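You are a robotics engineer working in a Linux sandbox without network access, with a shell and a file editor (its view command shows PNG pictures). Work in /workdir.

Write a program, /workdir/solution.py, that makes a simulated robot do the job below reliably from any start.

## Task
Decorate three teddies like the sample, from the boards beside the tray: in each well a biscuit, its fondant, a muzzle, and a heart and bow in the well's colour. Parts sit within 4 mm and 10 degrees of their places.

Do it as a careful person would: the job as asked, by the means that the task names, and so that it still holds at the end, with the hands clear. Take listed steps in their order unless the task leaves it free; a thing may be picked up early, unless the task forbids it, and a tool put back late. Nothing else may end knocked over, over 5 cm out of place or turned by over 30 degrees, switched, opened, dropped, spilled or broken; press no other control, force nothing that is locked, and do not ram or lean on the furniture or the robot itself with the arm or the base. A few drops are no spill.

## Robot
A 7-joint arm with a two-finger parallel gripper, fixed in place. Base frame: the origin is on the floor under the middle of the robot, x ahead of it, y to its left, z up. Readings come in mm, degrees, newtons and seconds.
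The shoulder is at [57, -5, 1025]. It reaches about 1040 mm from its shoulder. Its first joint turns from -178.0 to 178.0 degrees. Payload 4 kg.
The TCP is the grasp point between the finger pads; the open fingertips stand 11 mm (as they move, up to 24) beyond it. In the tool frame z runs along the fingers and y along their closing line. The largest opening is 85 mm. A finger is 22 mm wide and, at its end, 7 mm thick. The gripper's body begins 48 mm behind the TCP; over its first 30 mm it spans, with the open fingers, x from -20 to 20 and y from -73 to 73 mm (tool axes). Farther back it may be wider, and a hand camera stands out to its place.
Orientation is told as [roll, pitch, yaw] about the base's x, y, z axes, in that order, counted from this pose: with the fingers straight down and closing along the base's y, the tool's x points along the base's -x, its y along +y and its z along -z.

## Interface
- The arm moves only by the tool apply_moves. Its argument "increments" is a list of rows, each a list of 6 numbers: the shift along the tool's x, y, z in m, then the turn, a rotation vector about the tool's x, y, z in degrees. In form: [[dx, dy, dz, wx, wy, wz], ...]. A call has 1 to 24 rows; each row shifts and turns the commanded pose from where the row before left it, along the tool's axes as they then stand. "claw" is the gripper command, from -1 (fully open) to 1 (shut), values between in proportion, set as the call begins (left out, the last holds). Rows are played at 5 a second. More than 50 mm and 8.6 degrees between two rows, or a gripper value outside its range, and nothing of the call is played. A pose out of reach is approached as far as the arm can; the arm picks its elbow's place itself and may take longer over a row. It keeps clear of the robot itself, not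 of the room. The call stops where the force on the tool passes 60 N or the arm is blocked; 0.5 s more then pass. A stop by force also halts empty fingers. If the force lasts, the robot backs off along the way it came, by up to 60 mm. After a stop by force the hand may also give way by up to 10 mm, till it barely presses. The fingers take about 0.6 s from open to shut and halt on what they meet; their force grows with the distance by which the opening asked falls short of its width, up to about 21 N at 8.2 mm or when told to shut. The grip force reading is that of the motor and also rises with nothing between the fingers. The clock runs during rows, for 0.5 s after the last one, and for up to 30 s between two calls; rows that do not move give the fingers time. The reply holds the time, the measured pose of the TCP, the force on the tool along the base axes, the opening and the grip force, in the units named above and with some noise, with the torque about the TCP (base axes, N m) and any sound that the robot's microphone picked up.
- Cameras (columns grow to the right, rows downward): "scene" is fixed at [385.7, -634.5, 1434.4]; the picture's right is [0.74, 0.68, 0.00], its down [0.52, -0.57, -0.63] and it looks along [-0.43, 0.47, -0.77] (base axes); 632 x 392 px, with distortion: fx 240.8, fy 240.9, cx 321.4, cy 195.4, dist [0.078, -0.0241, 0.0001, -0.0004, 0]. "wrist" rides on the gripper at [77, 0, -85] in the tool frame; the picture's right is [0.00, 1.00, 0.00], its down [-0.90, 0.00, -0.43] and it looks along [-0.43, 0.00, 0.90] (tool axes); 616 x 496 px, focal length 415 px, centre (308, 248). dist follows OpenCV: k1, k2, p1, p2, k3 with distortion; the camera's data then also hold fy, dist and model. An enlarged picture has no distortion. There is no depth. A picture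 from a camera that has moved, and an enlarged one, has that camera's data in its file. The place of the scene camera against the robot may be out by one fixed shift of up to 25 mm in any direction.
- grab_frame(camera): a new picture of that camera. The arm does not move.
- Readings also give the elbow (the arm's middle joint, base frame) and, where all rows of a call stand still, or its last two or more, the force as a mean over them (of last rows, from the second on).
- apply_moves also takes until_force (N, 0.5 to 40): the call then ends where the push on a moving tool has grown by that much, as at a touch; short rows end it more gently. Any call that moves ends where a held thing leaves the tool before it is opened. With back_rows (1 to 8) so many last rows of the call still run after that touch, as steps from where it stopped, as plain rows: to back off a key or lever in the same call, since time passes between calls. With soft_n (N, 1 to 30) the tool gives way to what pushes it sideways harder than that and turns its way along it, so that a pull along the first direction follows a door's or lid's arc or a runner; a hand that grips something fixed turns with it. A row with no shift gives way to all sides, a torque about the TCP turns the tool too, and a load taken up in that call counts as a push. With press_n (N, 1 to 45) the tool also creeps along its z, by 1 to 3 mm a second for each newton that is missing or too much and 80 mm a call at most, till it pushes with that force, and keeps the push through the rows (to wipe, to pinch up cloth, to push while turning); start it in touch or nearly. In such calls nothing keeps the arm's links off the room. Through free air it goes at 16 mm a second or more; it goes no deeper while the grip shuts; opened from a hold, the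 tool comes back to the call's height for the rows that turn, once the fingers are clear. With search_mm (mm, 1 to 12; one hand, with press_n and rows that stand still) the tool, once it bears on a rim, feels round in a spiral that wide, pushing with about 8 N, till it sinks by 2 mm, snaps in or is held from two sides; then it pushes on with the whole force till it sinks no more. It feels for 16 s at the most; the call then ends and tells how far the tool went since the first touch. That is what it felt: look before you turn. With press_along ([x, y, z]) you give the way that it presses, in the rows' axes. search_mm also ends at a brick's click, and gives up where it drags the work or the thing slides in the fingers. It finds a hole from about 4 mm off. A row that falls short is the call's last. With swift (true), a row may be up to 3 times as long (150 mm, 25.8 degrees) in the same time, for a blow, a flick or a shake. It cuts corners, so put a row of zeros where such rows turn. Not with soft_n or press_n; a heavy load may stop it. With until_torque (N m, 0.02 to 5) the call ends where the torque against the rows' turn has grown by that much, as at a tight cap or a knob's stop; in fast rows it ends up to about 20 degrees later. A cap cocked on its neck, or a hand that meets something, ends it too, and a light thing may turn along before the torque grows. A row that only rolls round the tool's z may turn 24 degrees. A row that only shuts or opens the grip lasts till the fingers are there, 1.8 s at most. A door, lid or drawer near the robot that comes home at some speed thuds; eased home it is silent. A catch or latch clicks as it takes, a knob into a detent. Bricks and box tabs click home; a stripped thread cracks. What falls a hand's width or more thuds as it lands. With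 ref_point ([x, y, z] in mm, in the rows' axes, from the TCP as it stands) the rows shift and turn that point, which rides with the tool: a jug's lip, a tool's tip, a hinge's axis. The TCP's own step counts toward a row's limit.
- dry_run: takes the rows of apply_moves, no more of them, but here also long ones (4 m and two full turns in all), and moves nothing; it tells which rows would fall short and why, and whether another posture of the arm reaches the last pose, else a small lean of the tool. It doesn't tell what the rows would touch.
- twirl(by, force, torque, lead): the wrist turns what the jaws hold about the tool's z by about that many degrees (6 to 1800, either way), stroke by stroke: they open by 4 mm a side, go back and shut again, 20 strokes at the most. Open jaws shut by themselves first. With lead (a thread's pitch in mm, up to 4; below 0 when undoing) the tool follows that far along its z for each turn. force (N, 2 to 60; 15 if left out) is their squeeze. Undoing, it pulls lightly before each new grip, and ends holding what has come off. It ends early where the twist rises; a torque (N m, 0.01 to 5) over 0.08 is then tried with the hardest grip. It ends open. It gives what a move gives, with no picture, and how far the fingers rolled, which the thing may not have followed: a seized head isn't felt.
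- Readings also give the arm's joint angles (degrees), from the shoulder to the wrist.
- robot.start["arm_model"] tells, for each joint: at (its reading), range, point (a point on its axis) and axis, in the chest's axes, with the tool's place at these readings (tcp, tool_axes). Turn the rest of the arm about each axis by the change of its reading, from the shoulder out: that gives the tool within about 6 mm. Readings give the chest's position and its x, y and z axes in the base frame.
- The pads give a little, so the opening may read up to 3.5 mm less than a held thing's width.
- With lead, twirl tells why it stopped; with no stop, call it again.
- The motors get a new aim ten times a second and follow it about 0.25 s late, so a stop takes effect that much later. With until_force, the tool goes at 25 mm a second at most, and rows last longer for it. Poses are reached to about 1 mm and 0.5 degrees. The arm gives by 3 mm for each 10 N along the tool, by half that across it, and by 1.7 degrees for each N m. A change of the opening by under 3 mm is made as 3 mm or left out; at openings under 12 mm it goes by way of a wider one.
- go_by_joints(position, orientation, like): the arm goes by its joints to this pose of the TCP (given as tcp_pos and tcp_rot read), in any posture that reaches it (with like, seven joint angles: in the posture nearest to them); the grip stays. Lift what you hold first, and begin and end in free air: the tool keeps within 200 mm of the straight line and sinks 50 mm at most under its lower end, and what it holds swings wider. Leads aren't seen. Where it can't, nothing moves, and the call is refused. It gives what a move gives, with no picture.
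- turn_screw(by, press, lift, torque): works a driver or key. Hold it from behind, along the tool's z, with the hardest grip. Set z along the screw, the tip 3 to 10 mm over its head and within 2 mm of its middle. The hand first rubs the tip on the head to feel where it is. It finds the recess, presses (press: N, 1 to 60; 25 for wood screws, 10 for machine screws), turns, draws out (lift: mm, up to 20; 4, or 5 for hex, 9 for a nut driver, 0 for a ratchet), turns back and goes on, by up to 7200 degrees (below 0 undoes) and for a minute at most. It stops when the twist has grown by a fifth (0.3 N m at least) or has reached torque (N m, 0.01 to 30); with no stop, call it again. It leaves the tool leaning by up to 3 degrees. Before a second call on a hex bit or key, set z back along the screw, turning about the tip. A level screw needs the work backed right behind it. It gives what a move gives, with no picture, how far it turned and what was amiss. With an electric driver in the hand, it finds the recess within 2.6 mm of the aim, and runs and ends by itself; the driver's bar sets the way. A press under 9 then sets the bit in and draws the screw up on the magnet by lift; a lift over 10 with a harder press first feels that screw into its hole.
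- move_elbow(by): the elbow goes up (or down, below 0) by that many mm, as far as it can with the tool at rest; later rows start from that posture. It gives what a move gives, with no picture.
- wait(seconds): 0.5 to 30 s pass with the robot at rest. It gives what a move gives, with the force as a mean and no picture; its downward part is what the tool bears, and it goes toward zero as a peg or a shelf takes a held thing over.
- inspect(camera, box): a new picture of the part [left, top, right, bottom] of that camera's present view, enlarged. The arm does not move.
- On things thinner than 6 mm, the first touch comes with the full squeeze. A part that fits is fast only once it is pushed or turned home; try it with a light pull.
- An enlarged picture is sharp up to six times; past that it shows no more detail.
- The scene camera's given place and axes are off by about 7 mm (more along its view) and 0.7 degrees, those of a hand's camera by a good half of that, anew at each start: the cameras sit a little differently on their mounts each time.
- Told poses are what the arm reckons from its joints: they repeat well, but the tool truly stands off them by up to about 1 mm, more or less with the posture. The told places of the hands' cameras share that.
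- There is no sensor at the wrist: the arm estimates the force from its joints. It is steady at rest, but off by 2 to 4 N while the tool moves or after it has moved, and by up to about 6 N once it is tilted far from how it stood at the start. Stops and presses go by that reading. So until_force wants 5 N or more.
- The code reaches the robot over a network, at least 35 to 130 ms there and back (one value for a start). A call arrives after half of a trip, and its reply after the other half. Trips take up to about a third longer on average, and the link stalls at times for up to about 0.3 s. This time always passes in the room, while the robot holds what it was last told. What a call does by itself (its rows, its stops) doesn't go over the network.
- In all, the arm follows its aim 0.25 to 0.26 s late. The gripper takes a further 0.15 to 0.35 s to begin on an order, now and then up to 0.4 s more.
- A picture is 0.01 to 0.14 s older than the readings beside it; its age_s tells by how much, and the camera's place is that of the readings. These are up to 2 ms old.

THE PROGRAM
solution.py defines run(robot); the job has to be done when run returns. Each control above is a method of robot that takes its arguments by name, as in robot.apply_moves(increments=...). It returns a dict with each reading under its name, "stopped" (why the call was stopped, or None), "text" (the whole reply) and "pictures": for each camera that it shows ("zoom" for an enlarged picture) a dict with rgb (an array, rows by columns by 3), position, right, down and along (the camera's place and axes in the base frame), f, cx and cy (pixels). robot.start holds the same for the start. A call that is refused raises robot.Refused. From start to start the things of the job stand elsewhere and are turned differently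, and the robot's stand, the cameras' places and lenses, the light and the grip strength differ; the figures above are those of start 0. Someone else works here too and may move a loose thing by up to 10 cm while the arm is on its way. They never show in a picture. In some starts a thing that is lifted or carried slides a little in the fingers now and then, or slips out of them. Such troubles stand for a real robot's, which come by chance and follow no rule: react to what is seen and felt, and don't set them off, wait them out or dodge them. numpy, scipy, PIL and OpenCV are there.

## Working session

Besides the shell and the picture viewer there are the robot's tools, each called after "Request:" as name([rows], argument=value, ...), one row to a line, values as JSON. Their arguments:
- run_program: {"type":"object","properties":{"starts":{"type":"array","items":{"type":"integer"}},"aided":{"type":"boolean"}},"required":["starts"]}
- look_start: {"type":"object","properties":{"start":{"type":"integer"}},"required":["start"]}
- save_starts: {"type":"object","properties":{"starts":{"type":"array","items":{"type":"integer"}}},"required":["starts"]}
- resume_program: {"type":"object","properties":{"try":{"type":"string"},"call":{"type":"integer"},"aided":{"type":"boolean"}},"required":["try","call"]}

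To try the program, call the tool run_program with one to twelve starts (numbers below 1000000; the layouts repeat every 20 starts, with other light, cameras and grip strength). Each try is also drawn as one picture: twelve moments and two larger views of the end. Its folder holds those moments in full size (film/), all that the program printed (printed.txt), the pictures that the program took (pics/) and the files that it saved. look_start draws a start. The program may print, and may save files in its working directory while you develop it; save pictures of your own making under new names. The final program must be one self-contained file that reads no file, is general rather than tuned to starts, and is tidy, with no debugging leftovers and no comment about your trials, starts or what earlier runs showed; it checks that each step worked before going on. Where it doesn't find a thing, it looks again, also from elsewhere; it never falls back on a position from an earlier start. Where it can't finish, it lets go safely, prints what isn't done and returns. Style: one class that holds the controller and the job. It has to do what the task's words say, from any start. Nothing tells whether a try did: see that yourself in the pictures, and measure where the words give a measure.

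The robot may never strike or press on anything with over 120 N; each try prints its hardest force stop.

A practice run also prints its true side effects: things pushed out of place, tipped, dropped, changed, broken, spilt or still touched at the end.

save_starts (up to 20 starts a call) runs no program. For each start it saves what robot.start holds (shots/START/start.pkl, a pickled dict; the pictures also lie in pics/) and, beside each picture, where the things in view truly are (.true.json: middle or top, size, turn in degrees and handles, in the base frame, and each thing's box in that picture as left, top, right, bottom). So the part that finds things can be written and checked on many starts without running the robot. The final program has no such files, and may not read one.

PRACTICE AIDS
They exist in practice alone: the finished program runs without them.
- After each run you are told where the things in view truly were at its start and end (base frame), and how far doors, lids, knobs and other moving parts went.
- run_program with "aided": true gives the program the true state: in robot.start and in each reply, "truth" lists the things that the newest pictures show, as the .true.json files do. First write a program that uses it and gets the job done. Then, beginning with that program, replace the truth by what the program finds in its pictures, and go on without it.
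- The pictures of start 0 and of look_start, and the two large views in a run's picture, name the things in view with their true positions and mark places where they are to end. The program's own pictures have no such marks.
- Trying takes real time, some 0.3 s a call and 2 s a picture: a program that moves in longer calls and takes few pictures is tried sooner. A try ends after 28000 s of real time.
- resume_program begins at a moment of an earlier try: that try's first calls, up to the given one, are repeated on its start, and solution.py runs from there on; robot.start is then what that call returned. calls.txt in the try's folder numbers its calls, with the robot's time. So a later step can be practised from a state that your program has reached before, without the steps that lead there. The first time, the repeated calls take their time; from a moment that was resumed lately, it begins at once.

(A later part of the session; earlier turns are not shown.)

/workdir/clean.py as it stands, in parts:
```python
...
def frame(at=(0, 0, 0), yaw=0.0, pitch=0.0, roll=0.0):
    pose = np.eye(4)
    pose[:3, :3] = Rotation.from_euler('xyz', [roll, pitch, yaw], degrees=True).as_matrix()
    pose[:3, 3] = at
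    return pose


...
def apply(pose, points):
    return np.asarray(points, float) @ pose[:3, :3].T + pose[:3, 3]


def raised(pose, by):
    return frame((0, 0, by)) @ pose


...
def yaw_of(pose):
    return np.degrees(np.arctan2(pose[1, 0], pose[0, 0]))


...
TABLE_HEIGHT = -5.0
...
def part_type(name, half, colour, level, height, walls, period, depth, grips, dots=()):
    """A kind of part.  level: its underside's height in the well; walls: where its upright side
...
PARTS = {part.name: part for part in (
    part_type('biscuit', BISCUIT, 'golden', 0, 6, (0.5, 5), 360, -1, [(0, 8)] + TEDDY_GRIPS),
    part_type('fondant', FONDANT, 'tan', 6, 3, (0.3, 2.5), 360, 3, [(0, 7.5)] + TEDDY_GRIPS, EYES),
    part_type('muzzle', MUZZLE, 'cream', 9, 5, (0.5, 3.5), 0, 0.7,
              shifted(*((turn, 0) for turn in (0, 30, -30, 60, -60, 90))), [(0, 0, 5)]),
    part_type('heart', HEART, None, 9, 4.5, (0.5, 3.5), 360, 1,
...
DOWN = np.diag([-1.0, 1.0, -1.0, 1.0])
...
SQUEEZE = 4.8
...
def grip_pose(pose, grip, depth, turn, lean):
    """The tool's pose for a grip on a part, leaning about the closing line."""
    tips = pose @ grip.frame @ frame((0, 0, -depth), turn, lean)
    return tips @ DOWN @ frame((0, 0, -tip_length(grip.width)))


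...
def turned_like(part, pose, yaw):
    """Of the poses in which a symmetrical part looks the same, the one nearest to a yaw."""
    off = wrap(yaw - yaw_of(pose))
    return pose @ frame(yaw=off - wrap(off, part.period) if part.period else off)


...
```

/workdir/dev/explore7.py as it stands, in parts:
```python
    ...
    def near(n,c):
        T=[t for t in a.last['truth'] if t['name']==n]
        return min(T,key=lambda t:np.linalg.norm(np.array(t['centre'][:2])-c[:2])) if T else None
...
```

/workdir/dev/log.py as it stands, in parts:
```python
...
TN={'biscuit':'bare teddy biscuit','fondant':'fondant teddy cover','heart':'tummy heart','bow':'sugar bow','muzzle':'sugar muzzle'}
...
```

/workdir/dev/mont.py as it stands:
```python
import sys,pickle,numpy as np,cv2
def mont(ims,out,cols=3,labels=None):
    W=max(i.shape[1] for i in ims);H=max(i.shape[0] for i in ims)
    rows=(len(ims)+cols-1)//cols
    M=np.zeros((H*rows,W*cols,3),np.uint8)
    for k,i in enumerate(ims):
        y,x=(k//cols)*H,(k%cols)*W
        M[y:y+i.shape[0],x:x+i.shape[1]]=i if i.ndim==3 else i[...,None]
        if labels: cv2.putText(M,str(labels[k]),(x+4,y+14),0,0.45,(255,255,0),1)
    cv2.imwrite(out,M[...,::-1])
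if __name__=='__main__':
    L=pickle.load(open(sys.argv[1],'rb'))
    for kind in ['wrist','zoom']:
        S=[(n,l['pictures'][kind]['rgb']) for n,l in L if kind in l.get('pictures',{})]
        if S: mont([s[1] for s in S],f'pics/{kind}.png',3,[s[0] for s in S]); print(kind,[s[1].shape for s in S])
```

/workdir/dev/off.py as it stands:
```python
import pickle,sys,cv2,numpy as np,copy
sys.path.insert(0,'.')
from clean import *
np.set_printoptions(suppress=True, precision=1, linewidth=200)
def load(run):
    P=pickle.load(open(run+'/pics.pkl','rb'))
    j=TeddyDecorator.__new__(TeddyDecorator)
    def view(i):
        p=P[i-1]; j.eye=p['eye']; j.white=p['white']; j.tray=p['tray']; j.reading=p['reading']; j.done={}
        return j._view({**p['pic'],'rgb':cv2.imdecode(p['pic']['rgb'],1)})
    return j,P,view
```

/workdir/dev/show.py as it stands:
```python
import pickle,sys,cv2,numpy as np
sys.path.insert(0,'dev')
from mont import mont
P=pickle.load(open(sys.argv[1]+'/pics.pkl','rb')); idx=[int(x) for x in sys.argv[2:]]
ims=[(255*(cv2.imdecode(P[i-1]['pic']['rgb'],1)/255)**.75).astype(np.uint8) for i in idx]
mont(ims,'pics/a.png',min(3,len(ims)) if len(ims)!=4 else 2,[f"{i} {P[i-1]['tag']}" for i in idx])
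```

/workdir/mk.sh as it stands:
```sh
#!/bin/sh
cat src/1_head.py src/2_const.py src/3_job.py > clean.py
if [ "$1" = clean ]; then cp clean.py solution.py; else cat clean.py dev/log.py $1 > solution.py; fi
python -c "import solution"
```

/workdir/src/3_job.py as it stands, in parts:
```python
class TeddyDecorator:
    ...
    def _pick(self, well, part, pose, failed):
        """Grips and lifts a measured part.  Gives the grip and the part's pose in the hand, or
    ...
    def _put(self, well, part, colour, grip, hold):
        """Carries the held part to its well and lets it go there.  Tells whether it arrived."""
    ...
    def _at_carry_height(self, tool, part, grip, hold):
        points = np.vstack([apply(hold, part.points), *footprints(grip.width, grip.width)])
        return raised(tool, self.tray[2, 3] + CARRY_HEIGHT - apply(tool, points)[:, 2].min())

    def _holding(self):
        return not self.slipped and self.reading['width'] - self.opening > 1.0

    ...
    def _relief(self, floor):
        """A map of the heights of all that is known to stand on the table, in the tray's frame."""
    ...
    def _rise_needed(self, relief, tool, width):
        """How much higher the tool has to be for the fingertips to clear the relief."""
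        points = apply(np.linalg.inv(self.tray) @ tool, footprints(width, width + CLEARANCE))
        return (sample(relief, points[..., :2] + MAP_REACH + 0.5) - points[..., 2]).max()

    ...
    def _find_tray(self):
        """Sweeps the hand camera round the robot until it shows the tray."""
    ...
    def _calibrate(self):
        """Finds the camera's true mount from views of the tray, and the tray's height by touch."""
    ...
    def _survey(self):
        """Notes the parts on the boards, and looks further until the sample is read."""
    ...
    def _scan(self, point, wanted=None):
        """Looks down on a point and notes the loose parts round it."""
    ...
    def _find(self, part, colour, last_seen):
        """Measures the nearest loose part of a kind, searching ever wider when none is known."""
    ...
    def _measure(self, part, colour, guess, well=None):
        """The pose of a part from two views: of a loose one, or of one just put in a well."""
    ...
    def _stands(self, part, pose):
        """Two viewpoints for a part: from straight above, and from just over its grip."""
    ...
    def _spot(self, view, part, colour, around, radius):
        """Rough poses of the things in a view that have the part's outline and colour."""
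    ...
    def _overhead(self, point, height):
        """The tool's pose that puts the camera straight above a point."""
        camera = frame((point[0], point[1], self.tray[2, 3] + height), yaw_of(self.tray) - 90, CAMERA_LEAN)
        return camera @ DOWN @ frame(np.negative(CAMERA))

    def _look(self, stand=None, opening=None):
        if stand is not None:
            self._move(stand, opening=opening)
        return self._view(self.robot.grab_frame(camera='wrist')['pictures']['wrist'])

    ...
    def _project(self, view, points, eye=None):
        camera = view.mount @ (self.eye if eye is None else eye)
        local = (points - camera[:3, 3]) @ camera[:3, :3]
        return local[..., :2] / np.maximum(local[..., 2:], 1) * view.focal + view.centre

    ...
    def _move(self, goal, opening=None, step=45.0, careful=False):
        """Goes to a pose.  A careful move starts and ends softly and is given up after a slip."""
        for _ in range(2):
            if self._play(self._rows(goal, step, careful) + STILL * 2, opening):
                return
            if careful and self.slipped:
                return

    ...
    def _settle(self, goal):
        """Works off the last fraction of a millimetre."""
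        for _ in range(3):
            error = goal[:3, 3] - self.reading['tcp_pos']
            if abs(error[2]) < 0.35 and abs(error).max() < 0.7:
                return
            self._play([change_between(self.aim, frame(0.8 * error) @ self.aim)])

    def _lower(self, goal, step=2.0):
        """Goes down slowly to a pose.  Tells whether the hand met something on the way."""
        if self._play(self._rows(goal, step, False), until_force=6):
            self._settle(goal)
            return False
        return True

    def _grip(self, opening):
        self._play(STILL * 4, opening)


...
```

```bash
cd /workdir && cat > dev/x4.py <<'E'
class X(Logged):
    def true_pose(s,part,near):
        c=[t for t in s.truth if t['name']==TN[part.name]]
        t=min(c,key=lambda t:np.linalg.norm(np.array(t['centre'][:2])-near[:2,3]))
        return t
    def zoom(s,view,c,t,name):
        u=s._project(view,c); b=[int(u[0]-62),int(u[1]-50),int(u[0]+62),int(u[1]+50)]
        try: z=s.robot.inspect(camera='wrist',box=b)['pictures']['zoom']
        except Exception as e: return
        s.zooms.append(dict(name=name,t=t,pic={**z,'rgb':cv2.imencode('.png',z['rgb'])[1]},n=len(s.pics)))
    def run(s):
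        s.zooms=[]
        s._find_tray(); s._calibrate(); s._survey()
        stage=s.tray@frame((0,-105,TABLE_HEIGHT),90)
        for part,colour in ((PARTS['muzzle'],'cream'),(PARTS['heart'],'purple'),(PARTS['bow'],'green')):
            pose=s._find(part,colour,None); out=''; grip=part.grips[0]
            for k in range(7):
                held=s._pick(1,part,pose,[])
                if not held: out+=' pickfail'; break
                g,hold=held
                tool=stage@np.linalg.inv(hold)
                s._move(s._at_carry_height(tool,part,g,hold),step=25,careful=True)
                tool=raised(tool,max(0.3,s._rise_needed(s._relief(-5),tool,g.width)+0.5))
                s._move(raised(tool,6),step=10); s._lower(tool); s._grip(g.width+8); s._move(raised(s.aim,15))
                a,b=((66,-55),(-50,70))[k%2]
                def hand(lean,h=0,x=0): return stage@frame((0,x,h+11*abs(np.sin(np.radians(lean)))))@grip_pose(np.eye(4),grip,0,-90,lean)
                def corner(lean,h=0):
                    # lowest corner under the contact
                    return hand(lean,h,np.sign(lean)*(11*np.cos(np.radians(lean))+(1.5 if lean>0 else -0.5)))
                s._move(corner(a,15),opening=grip.width+8); s._move(corner(a,6),step=10)
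                if s._lower(corner(a,0.3)): out+=' T'; s._settle(raised(s.aim,0.5))
                s.cur=(part,stage,grip); s._grip(grip.width-SQUEEZE); s.slipped=False
                s._move(raised(s.aim,25),step=10)
                out+=' |%d w%.1f'%(a,s.reading['width'])
                s._move(hand(b,20),step=15,careful=True); s._move(hand(b,7),step=10)
                if s._lower(hand(b,2)): out+=' T'
                out+=' held' if s._holding() else ' LOST'
                s._grip(grip.width+14); s._move(raised(s.aim,40))
                s.tag=f'{part.name} {colour} find'
                v=s._look(s._stands(part,stage@frame(yaw=-90))[0],50); t=s.true_pose(part,stage)
                d=apply(np.linalg.inv(stage),t['centre'])
                out+=' t%d(%d,%d)'%(t['tilt'],d[0],d[1])
                guess=frame((*t['centre'][:2],stage[2,3]),t['yaw'])
                for j,st in enumerate(list(s._stands(part,guess))+[frame(guess[:3,3]+(0,0,22),yaw_of(s.tray)-90,-35)@DOWN@frame((0,0,-24))]):
                    v=s._look(st,50)
                    if k<3: s.zoom(v,np.array(t['centre']),t,j)
                pose=s._measure(part,colour,guess) if part.name!='muzzle' else turned_like(part,guess,yaw_of(stage))
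                if pose is None or 30<t['tilt']<150: out+=' nomeasure'; pose=guess
            print(part.name,out)
            held=s._pick(1,part,pose,[])
            if held: s._put(1 if part.name=='muzzle' else 0 if part.name=='heart' else 2,PARTS['biscuit'] if False else part,colour,*held)
        pickle.dump(s.zooms,open('zooms.pkl','wb'))
    def score(s): pass
Logged=X
E
./mk.sh dev/x4.py
```

```text
(no output)
```

Request:
run_program(starts=[105,102], aided=true)

```text
start 105: the program ran to its end; ended at 1167 s after 714 calls; force stops 0; side effects: none; picture: runs/020_start105/film.png
truly, at the start (base frame, mm): teddy tray middle [536.0, 327.0, 754.0], turned -48.0 degrees; bare teddy biscuit middle [299.0, 609.0, 765.0], turned -49.0 degrees; fondant teddy cover middle [700.0, 188.0, 764.0], turned -37.0 degrees; sugar muzzle middle [279.0, 484.0, 764.0], turned -49.0 degrees; tummy heart middle [764.0, 38.0, 764.0], turned -37.0 degrees; sugar bow middle [650.0, 86.0, 765.0], turned -37.0 degrees; bare teddy biscuit middle [353.0, 547.0, 765.0], turned -49.0 degrees; fondant teddy cover middle [766.0, 139.0, 764.0], turned -37.0 degrees; sugar muzzle middle [309.0, 450.0, 764.0], turned -49.0 degrees; tummy heart middle [636.0, 134.0, 764.0], turned -37.0 degrees; sugar bow middle [714.0, 38.0, 765.0], turned -37.0 degrees; bare teddy biscuit middle [406.0, 485.0, 765.0], turned -49.0 degrees; fondant teddy cover middle [831.0, 90.0, 764.0], turned -37.0 degrees; sugar muzzle middle [338.0, 416.0, 764.0], turned -49.0 degrees; tummy heart middle [700.0, 86.0, 764.0], turned -37.0 degrees; sugar bow middle [778.0, -10.0, 764.0], turned -37.0 degrees
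truly, at the end (base frame, mm): 
truly, parts that move: pink gift box lid turns from 0 (shut) to 125 (open) degrees: -0 at the start, -0 to -0 on the way, -0 at the end
muzzle  |66 w13.2 held t180(3,5) |-50 w12.8 held t90(-3,-6) nomeasure |66 w12.8 held t180(2,2) |-50 w13.2 held t90(7,-2) nomeasure |66 w12.8 held t180(-15,-28) |-50 w13.2 held t180(-2,27) |66 w13.2 held t90(9,13) nomeasure
heart  |66 w18.0 held t180(4,15) |-50 w18.0 held t0(0,-9) |66 w14.0 LOST t180(-34,-15) |-50 w18.0 held t0(-4,-7) |66 w18.0 held t180(4,4) |-50 w17.6 held t0(6,-14) |66 w18.0 held t180(6,5)
Traceback (most recent call last):
  File "solution.py", line 1117, in run
    j.run()
    ~~~~~^^
  File "solution.py", line 1161, in run
    v=s._look(s._stands(part,stage@frame(yaw=-90))[0],50); t=s.true_pose(part,stage)
                                                             ~~~~~~~~~~~^^^^^^^^^^^^
  File "solution.py", line 1125, in true_pose
    t=min(c,key=lambda t:np.linalg.norm(np.array(t['centre'][:2])-near[:2,3]))
ValueError: min() iterable argument is empty

cpu 26 pics 112 notes 6 slips 2

start 102: the program ran to its end; ended at 361 s after 224 calls; force stops 0; side effects: none; picture: runs/020_start102/film.png
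truly, at the start (base frame, mm): teddy tray middle [465.0, 310.0, 754.0], turned -55.0 degrees; bare teddy biscuit middle [203.0, 612.0, 765.0], turned -39.0 degrees; fondant teddy cover middle [654.0, 192.0, 764.0], turned -47.0 degrees; sugar muzzle middle [205.0, 485.0, 764.0], turned -39.0 degrees; tummy heart middle [692.0, 33.0, 764.0], turned -47.0 degrees; sugar bow middle [588.0, 99.0, 765.0], turned -47.0 degrees; bare teddy biscuit middle [266.0, 560.0, 765.0], turned -39.0 degrees; fondant teddy cover middle [711.0, 133.0, 764.0], turned -47.0 degrees; sugar muzzle middle [240.0, 456.0, 764.0], turned -39.0 degrees; tummy heart middle [582.0, 149.0, 764.0], turned -47.0 degrees; sugar bow middle [643.0, 41.0, 765.0], turned -47.0 degrees; bare teddy biscuit middle [330.0, 508.0, 765.0], turned -39.0 degrees; fondant teddy cover middle [767.0, 73.0, 764.0], turned -47.0 degrees; sugar muzzle middle [275.0, 428.0, 764.0], turned -39.0 degrees; tummy heart middle [637.0, 91.0, 764.0], turned -47.0 degrees; sugar bow middle [698.0, -17.0, 764.0], turned -47.0 degrees
truly, at the end (base frame, mm): 
truly, parts that move: kitchen scale tare button slides from 0 (shut) to 2 (open) mm: -0 at the start, -0 to -0 on the way, -0 at the end
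Traceback (most recent call last):
  File "solution.py", line 1117, in run
    j.run()
    ~~~~~^^
  File "solution.py", line 1161, in run
    v=s._look(s._stands(part,stage@frame(yaw=-90))[0],50); t=s.true_pose(part,stage)
                                                             ~~~~~~~~~~~^^^^^^^^^^^^
  File "solution.py", line 1125, in true_pose
    t=min(c,key=lambda t:np.linalg.norm(np.array(t['centre'][:2])-near[:2,3]))
ValueError: min() iterable argument is empty

cpu 18 pics 36 notes 0 slips 0
```

```bash
cd /workdir && tail -8 runs/020_start102/log.txt | cut -c1-160; tail -8 runs/020_start105/log.txt | cut -c1-160; python - <<'E'
import cv2,numpy as np,pickle,glob
ims=[]
for r in ('102','105'):
    P=pickle.load(open(f'runs/020_start{r}/pics.pkl','rb'))
    ims.append(cv2.cvtColor(cv2.imdecode(P[-1]['pic']['rgb'],1),cv2.COLOR_RGB2BGR))
    f=cv2.imread(f'runs/020_start{r}/film.png'); ims.append(cv2.resize(f[600:1000,:640],(794,496)))
cv2.imwrite('pics/a.png',np.vstack([np.hstack(ims[:2]),np.hstack(ims[2:])]))
E
```

```text
 230 c133 p27   grip ask 9.1 w 12.5 F 19.3 overlap 5.0
 245 c143 p27   grip ask 9.1 w 12.5 F 16.3 overlap 2.7
 270 c159 p31   choose 0 tilt 0 overlap 4.8 twist 88
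 278 c163 p31   grip ask 9.1 w 12.9 F 16.1 overlap 4.9
 294 c174 p31   grip ask 9.1 w 12.5 F 20.1 overlap 2.7
 318 c190 p35   choose 0 tilt 0 overlap 4.8 twist 86
 326 c194 p35   grip ask 9.1 w 12.5 F 16.1 overlap 4.7
 342 c204 p35   grip ask 9.1 w 12.5 F 19.7 overlap 2.9
1068 c625 p106  measure bow None (440.4 273.2 750.8 y19.9 t0.0) true(441 273 z750-755 y20 t0) 
1068 c625 p106   choose 0 tilt 0 overlap 4.2 twist 74
1076 c630 p106   grip ask 16.4 w 20.0 F 10.0 overlap 3.8
1092 c640 p106   grip ask 16.4 w 20.0 F 11.1 overlap 2.1
1123 c660 p111 !!  measure bow None None true(455 264 z750-760 y38 t90) 
1123 c660 p111   choose 0 tilt 0 overlap 3.8 twist 94
1132 c666 p111   grip ask 16.4 w 20.0 F 9.8 overlap 3.6
1149 c677 p111   grip ask 16.4 w 20.0 F 11.9 overlap 1.4
```

View /workdir/pics/a.png

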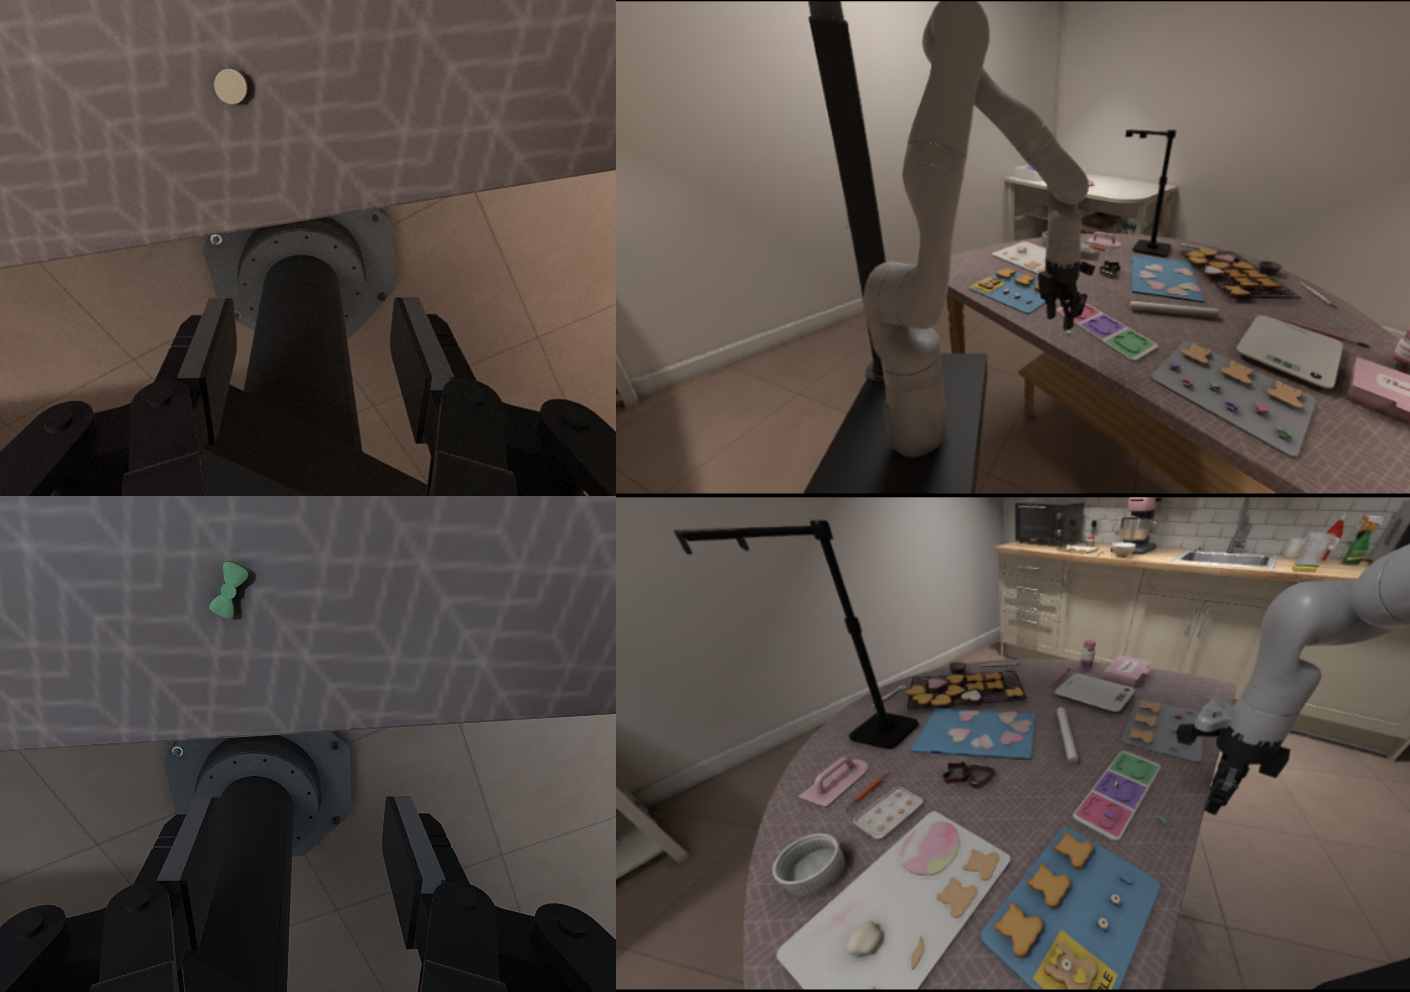

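```bash
cd /workdir && cat > dev/x5.py <<'E'
class X(Logged):
    def true_pose(s,part,near,lim=70):
        c=[t for t in s.truth if t['name']==TN[part.name] and np.linalg.norm(np.array(t['centre'][:2])-near[:2,3])<lim]
        return min(c,key=lambda t:np.linalg.norm(np.array(t['centre'][:2])-near[:2,3])) if c else None
    def run(s):
        s._find_tray(); s._calibrate()
        s._scan(apply(s.tray,(-300,-100,0)))
        stage=s.tray@frame((0,-90,TABLE_HEIGHT),90)
        part,colour=PARTS['muzzle'],'cream'
        pose=s._find(part,colour,None); grip=part.grips[0]; tilt=0; n=0
        for k in range(16):
            held=s._pick(1,part,pose,[])
            if not held: print('pickfail'); break
            g,hold=held
            tool=stage@np.linalg.inv(hold)
            s._move(s._at_carry_height(tool,part,g,hold),step=25,careful=True)
            tool=raised(tool,max(0.3,s._rise_needed(s._relief(-5),tool,g.width)+0.5))
            s._move(raised(tool,6),step=10); s._lower(tool); s._grip(g.width+8); s._move(raised(s.aim,15))
            a,b,h,o=((66,-55,2,14),(68,-62,15,14),(66,-55,2,3),(68,-68,30,14))[n%4]; n+=tilt>150
            def hand(lean,h=0,x=0): return stage@frame((0,x,h+11*abs(np.sin(np.radians(lean)))))@grip_pose(np.eye(4),grip,0,-90,lean)
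            def corner(lean,h=0): return hand(lean,h,np.sign(lean)*(11*np.cos(np.radians(lean))+1.5))
            s._move(corner(a,15),opening=grip.width+8); s._move(corner(a,6),step=10); out='t%d %s'%(tilt,(a,b,h,o))
            if s._lower(corner(a,0.3)): out+=' T'; s._settle(raised(s.aim,0.5))
            s.cur=(part,stage,grip); s._grip(grip.width-SQUEEZE); s.slipped=False
            s._move(raised(s.aim,25),step=10)
            s._move(hand(b,h+18),step=15,careful=True); s._move(hand(b,h+5),step=10)
            if s._lower(hand(b,h)): out+=' T'
            s.tag='held'; s._look(); t=s.true_pose(part,stage)
            out+=' held%d'%s._holding()+(' t%d z%d'%(t['tilt'],t['foot_top_z'][0]-750) if t else ' ?')
            at=apply(np.linalg.inv(stage),t['centre']) if t else np.zeros(3)
            s._grip(grip.width+o); s._move(raised(s.aim,40))
            s.tag=f'{part.name} {colour} find'
            for st in list(s._stands(part,stage@frame(yaw=-90)))+[s._overhead(stage[:3,3],200),s._overhead(s.tray[:3,3],290)]:
                s._look(st,50); t=s.true_pose(part,stage)
                if t: break
            if not t: print(out,'gone'); break
            d=apply(np.linalg.inv(stage),t['centre'])-at; tilt=t['tilt']
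            print(out,'-> t%d(%d,%d)'%(t['tilt'],d[0],d[1]))
            guess=frame((*t['centre'][:2],stage[2,3]),t['yaw'])
            pose=turned_like(part,guess,yaw_of(stage))
            if 30<tilt<150:
                for st in s._stands(part,guess): s._look(st,50)
    def score(s): pass
Logged=X
E
./mk.sh dev/x5.py; python - <<'E'
import pickle
P=pickle.load(open('/workdir/runs/020_start102/pics.pkl','rb'))
print([(i,[t['tilt'] for t in p['truth'] if 'muzzle' in t['name']]) for i,p in enumerate(P,1) if i>22])
E
```

```text
[(23, [180]), (24, [0]), (25, [0]), (26, [0]), (27, [0]), (28, [180]), (29, [180]), (30, [180]), (31, [180]), (32, [0]), (33, [0]), (34, [0]), (35, [0]), (36, [])]
```

Request:
run_program(starts=[101,110], aided=true)

```text
start 101: the program ran to its end; ended at 314 s after 179 calls; force stops 0; side effects: none; picture: runs/021_start101/film.png
truly, at the start (base frame, mm): teddy tray middle [463.0, 442.0, 754.0], turned -53.0 degrees; bare teddy biscuit middle [180.0, 729.0, 765.0], turned -49.0 degrees; fondant teddy cover middle [613.0, 294.0, 764.0], turned -45.0 degrees; tummy heart middle [655.0, 135.0, 764.0], turned -45.0 degrees; sugar bow middle [549.0, 199.0, 765.0], turned -45.0 degrees; bare teddy biscuit middle [234.0, 668.0, 765.0], turned -49.0 degrees; fondant teddy cover middle [671.0, 235.0, 764.0], turned -45.0 degrees; tummy heart middle [542.0, 249.0, 764.0], turned -45.0 degrees; sugar bow middle [606.0, 142.0, 765.0], turned -45.0 degrees; bare teddy biscuit middle [288.0, 606.0, 765.0], turned -49.0 degrees; fondant teddy cover middle [729.0, 177.0, 764.0], turned -45.0 degrees; tummy heart middle [599.0, 192.0, 764.0], turned -45.0 degrees; sugar bow middle [662.0, 86.0, 764.0], turned -45.0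 degrees; drying board middle [634.0, 199.0, 756.0], turned -45.0 degrees
truly, at the end (base frame, mm): teddy tray middle [463.0, 442.0, 754.0], turned -53.0 degrees; bare teddy biscuit middle [180.0, 729.0, 765.0], turned -49.0 degrees; fondant teddy cover middle [613.0, 294.0, 764.0], turned -45.0 degrees; tummy heart middle [655.0, 135.0, 764.0], turned -45.0 degrees; sugar bow middle [549.0, 199.0, 765.0], turned -45.0 degrees; bare teddy biscuit middle [234.0, 668.0, 765.0], turned -49.0 degrees; fondant teddy cover middle [671.0, 235.0, 764.0], turned -45.0 degrees; tummy heart middle [542.0, 249.0, 764.0], turned -45.0 degrees; sugar bow middle [606.0, 142.0, 765.0], turned -45.0 degrees; bare teddy biscuit middle [288.0, 606.0, 765.0], turned -49.0 degrees; fondant teddy cover middle [729.0, 177.0, 764.0], turned -45.0 degrees; sugar muzzle middle [382.0, 397.0, 757.0], turned -68.0 degrees; tummy heart middle [599.0, 192.0, 764.0], turned -45.0 degrees; sugar bow middle [662.0, 86.0, 764.0], turned -45.0 degrees; rolling pin middle [643.0, 487.0, 763.0], turned 170.0 degrees; biscuit board middle [195.0, 633.0, 756.0], turned -49.0 degrees
t0 (66, -55, 2, 14) held1 t121 z13 -> t180(-1,7)
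t180 (66, -55, 2, 14) held1 t59 z13 -> t0(0,7)
t0 (68, -62, 15, 14) held1 t130 z27 -> t180(0,27)
t180 (68, -62, 15, 14) held1 t50 z27 -> t180(18,0)
t180 (66, -55, 2, 3) held1 t59 z12 -> t90(-1,17)
pickfail
cpu 13 pics 22 notes 1 slips 0

start 110: the program ran to its end; ended at 442 s after 259 calls; force stops 0; side effects: none; picture: runs/021_start110/film.png
truly, at the start (base frame, mm): teddy tray middle [446.0, 383.0, 754.0], turned -43.0 degrees; bare teddy biscuit middle [191.0, 646.0, 765.0], turned -42.0 degrees; fondant teddy cover middle [601.0, 219.0, 764.0], turned -40.0 degrees; sugar muzzle middle [187.0, 519.0, 764.0], turned -42.0 degrees; tummy heart middle [656.0, 65.0, 764.0], turned -40.0 degrees; sugar bow middle [545.0, 119.0, 765.0], turned -40.0 degrees; bare teddy biscuit middle [252.0, 591.0, 765.0], turned -42.0 degrees; fondant teddy cover middle [663.0, 166.0, 764.0], turned -40.0 degrees; sugar muzzle middle [220.0, 489.0, 764.0], turned -42.0 degrees; tummy heart middle [534.0, 168.0, 764.0], turned -40.0 degrees; sugar bow middle [606.0, 68.0, 765.0], turned -40.0 degrees; bare teddy biscuit middle [313.0, 536.0, 765.0], turned -42.0 degrees; fondant teddy cover middle [726.0, 113.0, 764.0], turned -40.0 degrees; sugar muzzle middle [254.0, 459.0, 764.0], turned -42.0 degrees; tummy heart middle [595.0, 116.0, 764.0], turned -40.0 degrees; sugar bow middle [667.0, 16.0, 764.0], turned -40.0 degrees
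truly, at the end (base frame, mm): teddy tray middle [446.0, 383.0, 754.0], turned -43.0 degrees; bare teddy biscuit middle [191.0, 646.0, 765.0], turned -42.0 degrees; fondant teddy cover middle [601.0, 219.0, 764.0], turned -40.0 degrees; tummy heart middle [656.0, 65.0, 764.0], turned -40.0 degrees; sugar bow middle [545.0, 119.0, 765.0], turned -40.0 degrees; bare teddy biscuit middle [252.0, 591.0, 765.0], turned -42.0 degrees; fondant teddy cover middle [663.0, 166.0, 764.0], turned -40.0 degrees; tummy heart middle [534.0, 168.0, 764.0], turned -40.0 degrees; sugar bow middle [606.0, 68.0, 765.0], turned -40.0 degrees; bare teddy biscuit middle [313.0, 536.0, 765.0], turned -42.0 degrees; fondant teddy cover middle [726.0, 113.0, 764.0], turned -40.0 degrees; sugar muzzle middle [305.0, 317.0, 752.0], turned 55.0 degrees; tummy heart middle [595.0, 116.0, 764.0], turned -40.0 degrees; sugar bow middle [667.0, 16.0, 764.0], turned -40.0 degrees; rolling pin middle [643.0, 416.0, 763.0], turned 170.0 degrees; biscuit board middle [217.0, 553.0, 756.0], turned -42.0 degrees
t0 (66, -55, 2, 14) held1 t121 z12 -> t0(-2,-21)
t0 (66, -55, 2, 14) held1 t121 z12 -> t180(3,19)
t180 (66, -55, 2, 14) held1 t59 z12 -> t90(0,14)
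t90 (68, -62, 15, 14) T held1 t142 z25 -> t180(-1,-36)
t180 (68, -62, 15, 14) T held1 t51 z29 -> t180(32,28)
t180 (66, -55, 2, 3) held1 t59 z12 -> t90(12,-1)
t90 (68, -68, 30, 14) held1 t45 z38 -> t180(-1,-32)
t180 (68, -68, 30, 14) held1 t45 z41 gone
cpu 14 pics 33 notes 2 slips 0
```

```bash
cd /workdir && ls runs/020_start105/pics | grep zoom | grep png | tr '\n' ' '; python - <<'E'
import cv2,glob,numpy as np,sys
sys.path.insert(0,'dev')
from mont import mont
f=sorted(glob.glob('runs/020_start105/pics/*zoom.png'))
ims=[cv2.cvtColor(cv2.imread(x),cv2.COLOR_BGR2RGB) for x in f]
print(len(ims),ims[0].shape)
sel=ims[9:15]+ims[18:27]+ims[3:6]
sel=[cv2.resize((255*(i/255)**.75).astype(np.uint8)[60:-60,100:-100],None,fx=.62,fy=.62,interpolation=cv2.INTER_AREA) for i in sel]
mont(sel,'pics/a.png',6,[str(i) for i in range(len(sel))])
E
```

```text
081_zoom.png 084_zoom.png 087_zoom.png 124_zoom.png 127_zoom.png 130_zoom.png 166_zoom.png 169_zoom.png 172_zoom.png 362_zoom.png 365_zoom.png 368_zoom.png 406_zoom.png 409_zoom.png 412_zoom.png 447_zoom.png 450_zoom.png 453_zoom.png 659_zoom.png 662_zoom.png 665_zoom.png 697_zoom.png 700_zoom.png 703_zoom.png 738_zoom.png 741_zoom.png 744_zoom.png 27 (496, 616, 3)
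```

View /workdir/pics/a.png

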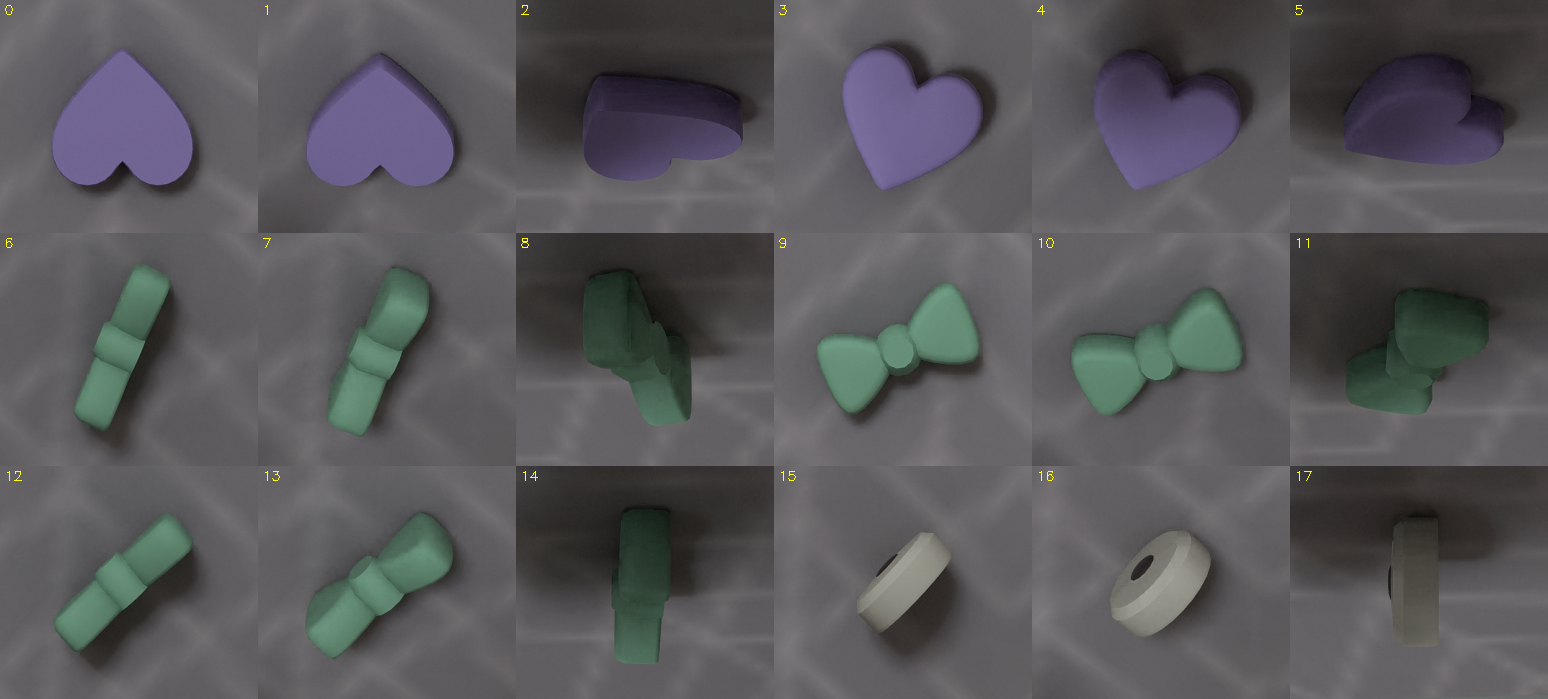

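```bash
cd /workdir && cat runs/020_start105/pics/362_zoom.json; echo; cat runs/020_start105/pics/361_wrist.json; echo; cat > dev/t6.py <<'E'
from off import *
TN={'heart':'tummy heart','bow':'sugar bow','muzzle':'sugar muzzle'}
def standing(part,L,T,H):
    return part_type(part.name,[(0,T/2),(L/2-.6,T/2),(L/2,T/2-.6),(L/2,.6-T/2),(L/2-.6,-T/2),(0,-T/2)],part.colour,9,H,(H/2,H-1),180,-.5,[(0,0)])
S={'muzzle':standing(PARTS['muzzle'],14,5,8),'bow':standing(PARTS['bow'],21.2,4.4,8.5)}
for run in sys.argv[1:]:
    j,P,view=load(run)
    for i,p in enumerate(P,1):
        for k in S:
            for t in p['truth']:
                if t['name']==TN[k] and 60<t['tilt']<120 and t['foot_top_z'][0]<753:
                    v=view(i); c=np.array(t['centre'],float); ray=c-v.mount[:3,3]; ang=np.degrees(np.arctan2(np.hypot(*ray[:2]),-ray[2]))
                    if ang>30: continue
                    col='cream' if k=='muzzle' else 'green'
                    a=frame((c[0],c[1],755))
                    f=lambda L:[(np.round(q[:2,3]-c[:2],1).tolist(),round(yaw_of(q))) for q in L]
                    print(run[-3:],i,k,'ang %.0f yaw %d'%(ang,t['yaw']),'stand',f(j._spot(v,S[k],col,a,110)),'flat',f(j._spot(v,PARTS[k],col,a,30)))
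E
python dev/t6.py runs/020_start105 runs/021_start101 runs/021_start110
```

```text
{"position": [454.6, 294.7, 928.0], "right": [0.9741, -0.2259, -0.0023], "down": [-0.203, -0.88, 0.4295], "along": [-0.099, -0.4178, -0.9031], "f": 2059.6, "cx": 317.9, "cy": 907.7, "age_s": 0.027}
{"position": [454.7, 294.7, 928.0], "right": [0.9742, -0.2257, -0.0022], "down": [-0.2029, -0.88, 0.4295], "along": [-0.0989, -0.4178, -0.9031], "f": 415.2, "cx": 308.0, "cy": 248.0, "age_s": 0.023}
105 20 muzzle ang 8 yaw 42 stand [([-0.2, 1.0], 40)] flat []
105 21 muzzle ang 7 yaw 42 stand [([-0.2, 1.0], 40)] flat []
105 22 muzzle ang 29 yaw 42 stand [([0.4, 2.2], 50)] flat [([0.8, 0.2], 0)]
105 28 muzzle ang 4 yaw -174 stand [([-0.8, -0.2], 10)] flat []
105 29 muzzle ang 7 yaw -174 stand [([-0.8, -0.2], 10)] flat []
105 30 muzzle ang 29 yaw -174 stand [([1.0, -0.2], 0)] flat []
105 40 muzzle ang 6 yaw -89 stand [([-0.8, 0.4], 90)] flat []
105 41 muzzle ang 7 yaw -89 stand [([-0.8, 0.4], 90)] flat []
105 42 muzzle ang 29 yaw -89 stand [([-107.6, -48.8], 10)] flat [([-0.4, 0.2], 0)]
105 47 muzzle ang 29 yaw -47 stand [] flat []
105 50 muzzle ang 20 yaw -47 stand [([-8.0, -57.2], 40)] flat []
105 52 muzzle ang 30 yaw -47 stand [] flat []
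105 53 muzzle ang 28 yaw -47 stand [] flat []
105 54 muzzle ang 29 yaw -47 stand [] flat []
105 57 muzzle ang 13 yaw -47 stand [] flat []
105 60 muzzle ang 29 yaw -47 stand [] flat []
105 63 muzzle ang 29 yaw -47 stand [] flat []
105 67 muzzle ang 29 yaw -47 stand [] flat []
105 70 muzzle ang 8 yaw -47 stand [] flat []
105 73 muzzle ang 29 yaw -47 stand [] flat []
105 76 muzzle ang 14 yaw -47 stand [([-6.8, -57.8], 40), ([-0.8, -52.4], 40)] flat []
105 79 muzzle ang 30 yaw -47 stand [([0.4, 2.2], 130)] flat []
105 80 muzzle ang 29 yaw -47 stand [] flat []
105 81 muzzle ang 29 yaw -47 stand [] flat []
105 82 muzzle ang 28 yaw -47 stand [] flat []
105 83 muzzle ang 21 yaw -47 stand [] flat []
105 84 muzzle ang 29 yaw -47 stand [] flat []
105 85 muzzle ang 28 yaw -47 stand [] flat []
105 86 muzzle ang 29 yaw -47 stand [] flat []
105 89 muzzle ang 16 yaw -47 stand [([-7.4, -57.8], 40), ([-2.0, -53.0], 40)] flat []
105 91 muzzle ang 30 yaw -47 stand [] flat []
105 92 muzzle ang 29 yaw -47 stand [([0.4, 2.2], 130)] flat []
105 96 muzzle ang 30 yaw -47 stand [] flat []
105 96 bow ang 8 yaw 62 stand [([-0.7, 1.1], 60)] flat []
105 97 bow ang 7 yaw 62 stand [([-1.3, 1.1], 60), ([100.7, 20.9], 40)] flat []
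105 98 bow ang 29 yaw 62 stand [([-1.3, 3.5], 60), ([95.9, 20.9], 50)] flat []
105 99 muzzle ang 8 yaw -47 stand [([-7.4, -58.4], 40)] flat []
105 100 bow ang 7 yaw 62 stand [([-1.3, 1.1], 60), ([97.1, 17.9], 40)] flat []
105 101 muzzle ang 30 yaw -47 stand [] flat []
105 104 muzzle ang 23 yaw -47 stand [] flat []
105 107 muzzle ang 30 yaw -47 stand [] flat []
105 107 bow ang 6 yaw 38 stand [([-0.7, 1.1], 40)] flat []
105 108 bow ang 7 yaw 38 stand [([-1.3, 1.1], 40), ([98.3, 15.5], 40)] flat []
105 109 bow ang 29 yaw 38 stand [([-0.7, 3.5], 40), ([95.9, 18.5], 40)] flat [([-1.2, 1.2], 30)]
105 110 muzzle ang 14 yaw -47 stand [([-7.4, -58.4], 40), ([-2.0, -53.6], 40)] flat []
105 111 bow ang 7 yaw 38 stand [([-1.3, 1.1], 40), ([98.3, 15.5], 40)] flat []
101 20 muzzle ang 9 yaw -89 stand [([0.4, -0.2], 90)] flat []
101 21 muzzle ang 7 yaw -89 stand [([0.4, 0.4], 90)] flat []
101 22 muzzle ang 30 yaw -89 stand [([5.2, -0.8], 80)] flat [([0.8, -0.4], 0)]
110 16 muzzle ang 8 yaw 42 stand [([-1.4, -0.8], 40)] flat []
110 17 muzzle ang 7 yaw 42 stand [([-1.4, -0.8], 40)] flat []
110 18 muzzle ang 29 yaw 42 stand [([-0.2, -0.2], 50)] flat [([0.2, -1.6], 0)]
110 24 muzzle ang 3 yaw 49 stand [([-1.4, -0.8], 50)] flat []
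110 25 muzzle ang 7 yaw 49 stand [([-1.4, -0.8], 50)] flat []
110 26 muzzle ang 29 yaw 49 stand [([-0.2, -0.2], 50)] flat [([-0.4, -2.2], 0)]
```

```bash
cd /workdir && grep -B2 -A1 "choose [1-9]" runs/018_start100/log.txt runs/018_start108/log.txt | cut -c1-170; grep -A3 "FILL 0 heart" runs/018_start104/log.txt runs/018_start106/log.txt| cut -c1-200; python dev/show.py runs/018_start104 58 60 && python - <<'E'
import cv2,pickle,numpy as np,sys
sys.path.insert(0,'dev')
from mont import mont
g=lambda r,i:(255*(cv2.imdecode(pickle.load(open(f'runs/{r}/pics.pkl','rb'))[i-1]['pic']['rgb'],1)/255)**.75).astype(np.uint8)
mont([g('018_start104',58),g('018_start106',58),g('017_start9',426)],'pics/a.png',3,['104 p58','106 p58','017_9 p426'])
E
```

```text
runs/018_start100/log.txt-  90 c53 p19   locate biscuit (253.3 727.1 761.6 y-45.0 t0.0) m 0.99 dots 0
runs/018_start100/log.txt-  90 c53 p19  measure biscuit None (253.4 727.2 762.2 y-45.0 t0.0) true(253 727 z762-768 y-45 t0) 
runs/018_start100/log.txt:  90 c53 p19   choose 1 tilt 6 overlap 5.0 twist -31
runs/018_start100/log.txt-  97 c58 p19   grip ask 55.1 w 58.5 F 12.7 overlap 4.3
--
runs/018_start100/log.txt- 119 c76 p24   locate biscuit (195.0 785.2 761.1 y-45.0 t0.0) m 1.00 dots 0
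runs/018_start100/log.txt- 119 c76 p24  measure biscuit None (195.1 785.2 762.2 y-45.0 t0.0) true(195 785 z762-768 y-45 t0) 
runs/018_start100/log.txt: 119 c76 p24   choose 1 tilt 18 overlap 4.7 twist -36
runs/018_start100/log.txt- 126 c80 p24   grip ask 55.1 w 58.8 F 10.8 overlap 4.3
--
runs/018_start108/log.txt- 203 c137 p40   locate fondant (834.9 78.5 762.4 y-37.6 t0.0) m 1.00 dots 4
runs/018_start108/log.txt- 203 c137 p40  measure fondant None (834.9 78.6 762.7 y-37.6 t0.0) true(835 79 z762-765 y-38 t0) 
runs/018_start108/log.txt: 203 c137 p40   choose 5 tilt 12 overlap 5.2 twist -5
runs/018_start108/log.txt- 211 c142 p40   grip ask 65.4 w 67.2 F 4.3 overlap 4.8
runs/018_start104/log.txt: 313 c210 p57 FILL 0 heart
runs/018_start104/log.txt- 318 c214 p59 !! tray moved inf (406.2 409.2 754.4 y-35.3 t0.0) true(407 411 z750-759 y-35 t0)
runs/018_start104/log.txt- 324 c218 p61 !! tray moved inf (406.2 409.1 754.4 y-35.3 t0.0) true(407 411 z750-759 y-35 t0)
runs/018_start104/log.txt- 330 c222 p63 !! tray moved inf (406.1 409.2 754.4 y-35.3 t0.0) true(407 411 z750-759 y-35 t0)
--
runs/018_start106/log.txt: 316 c214 p57 FILL 0 heart
runs/018_start106/log.txt- 318 c216 p58 !!  measure heart None None true(527 252 z762-767 y-41 t0) 
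runs/018_start106/log.txt- 324 c220 p60   locate heart (648.8 148.3 761.8 y-40.2 t0.0) m 0.99 dots 0
runs/018_start106/log.txt- 324 c220 p60  measure heart None (648.9 148.5 762.3 y-40.3 t0.0) true(649 148 z762-766 y-41 t0) 
```

View /workdir/pics/a.png

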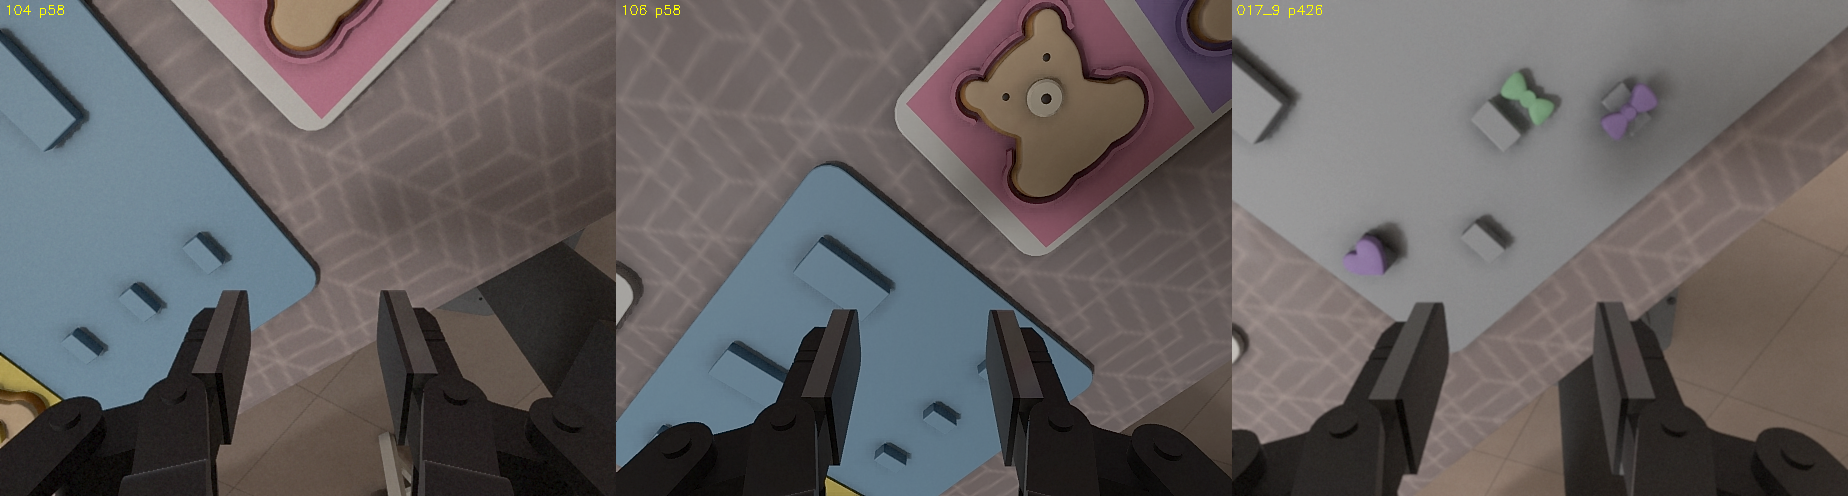

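```bash
cd /workdir && cat > dev/t7.py <<'E'
from off import *
from mont import mont
j,P,view=load('runs/020_start105'); ims=[];labs=[]
for i in (57,70,76,89,99,104,47,79):
    p=P[i-1]; v=view(i)
    t=[t for t in p['truth'] if t['name']=='sugar muzzle' and t['tilt']>30][0]
    u=j._project(v,np.array(t['centre'],float)).astype(int)
    im=cv2.copyMakeBorder(cv2.imdecode(p['pic']['rgb'],1),60,60,60,60,0)[u[1]:u[1]+120,u[0]:u[0]+120]
    ims.append(cv2.resize((255*(im/255)**.75).astype(np.uint8),None,fx=2,fy=2,interpolation=cv2.INTER_CUBIC)); labs.append(f"{i} t{t['tilt']} z{t['foot_top_z'][0]}")
mont(ims,'pics/a.png',8,labs)
E
python dev/t7.py
```

```text
(no output)
```

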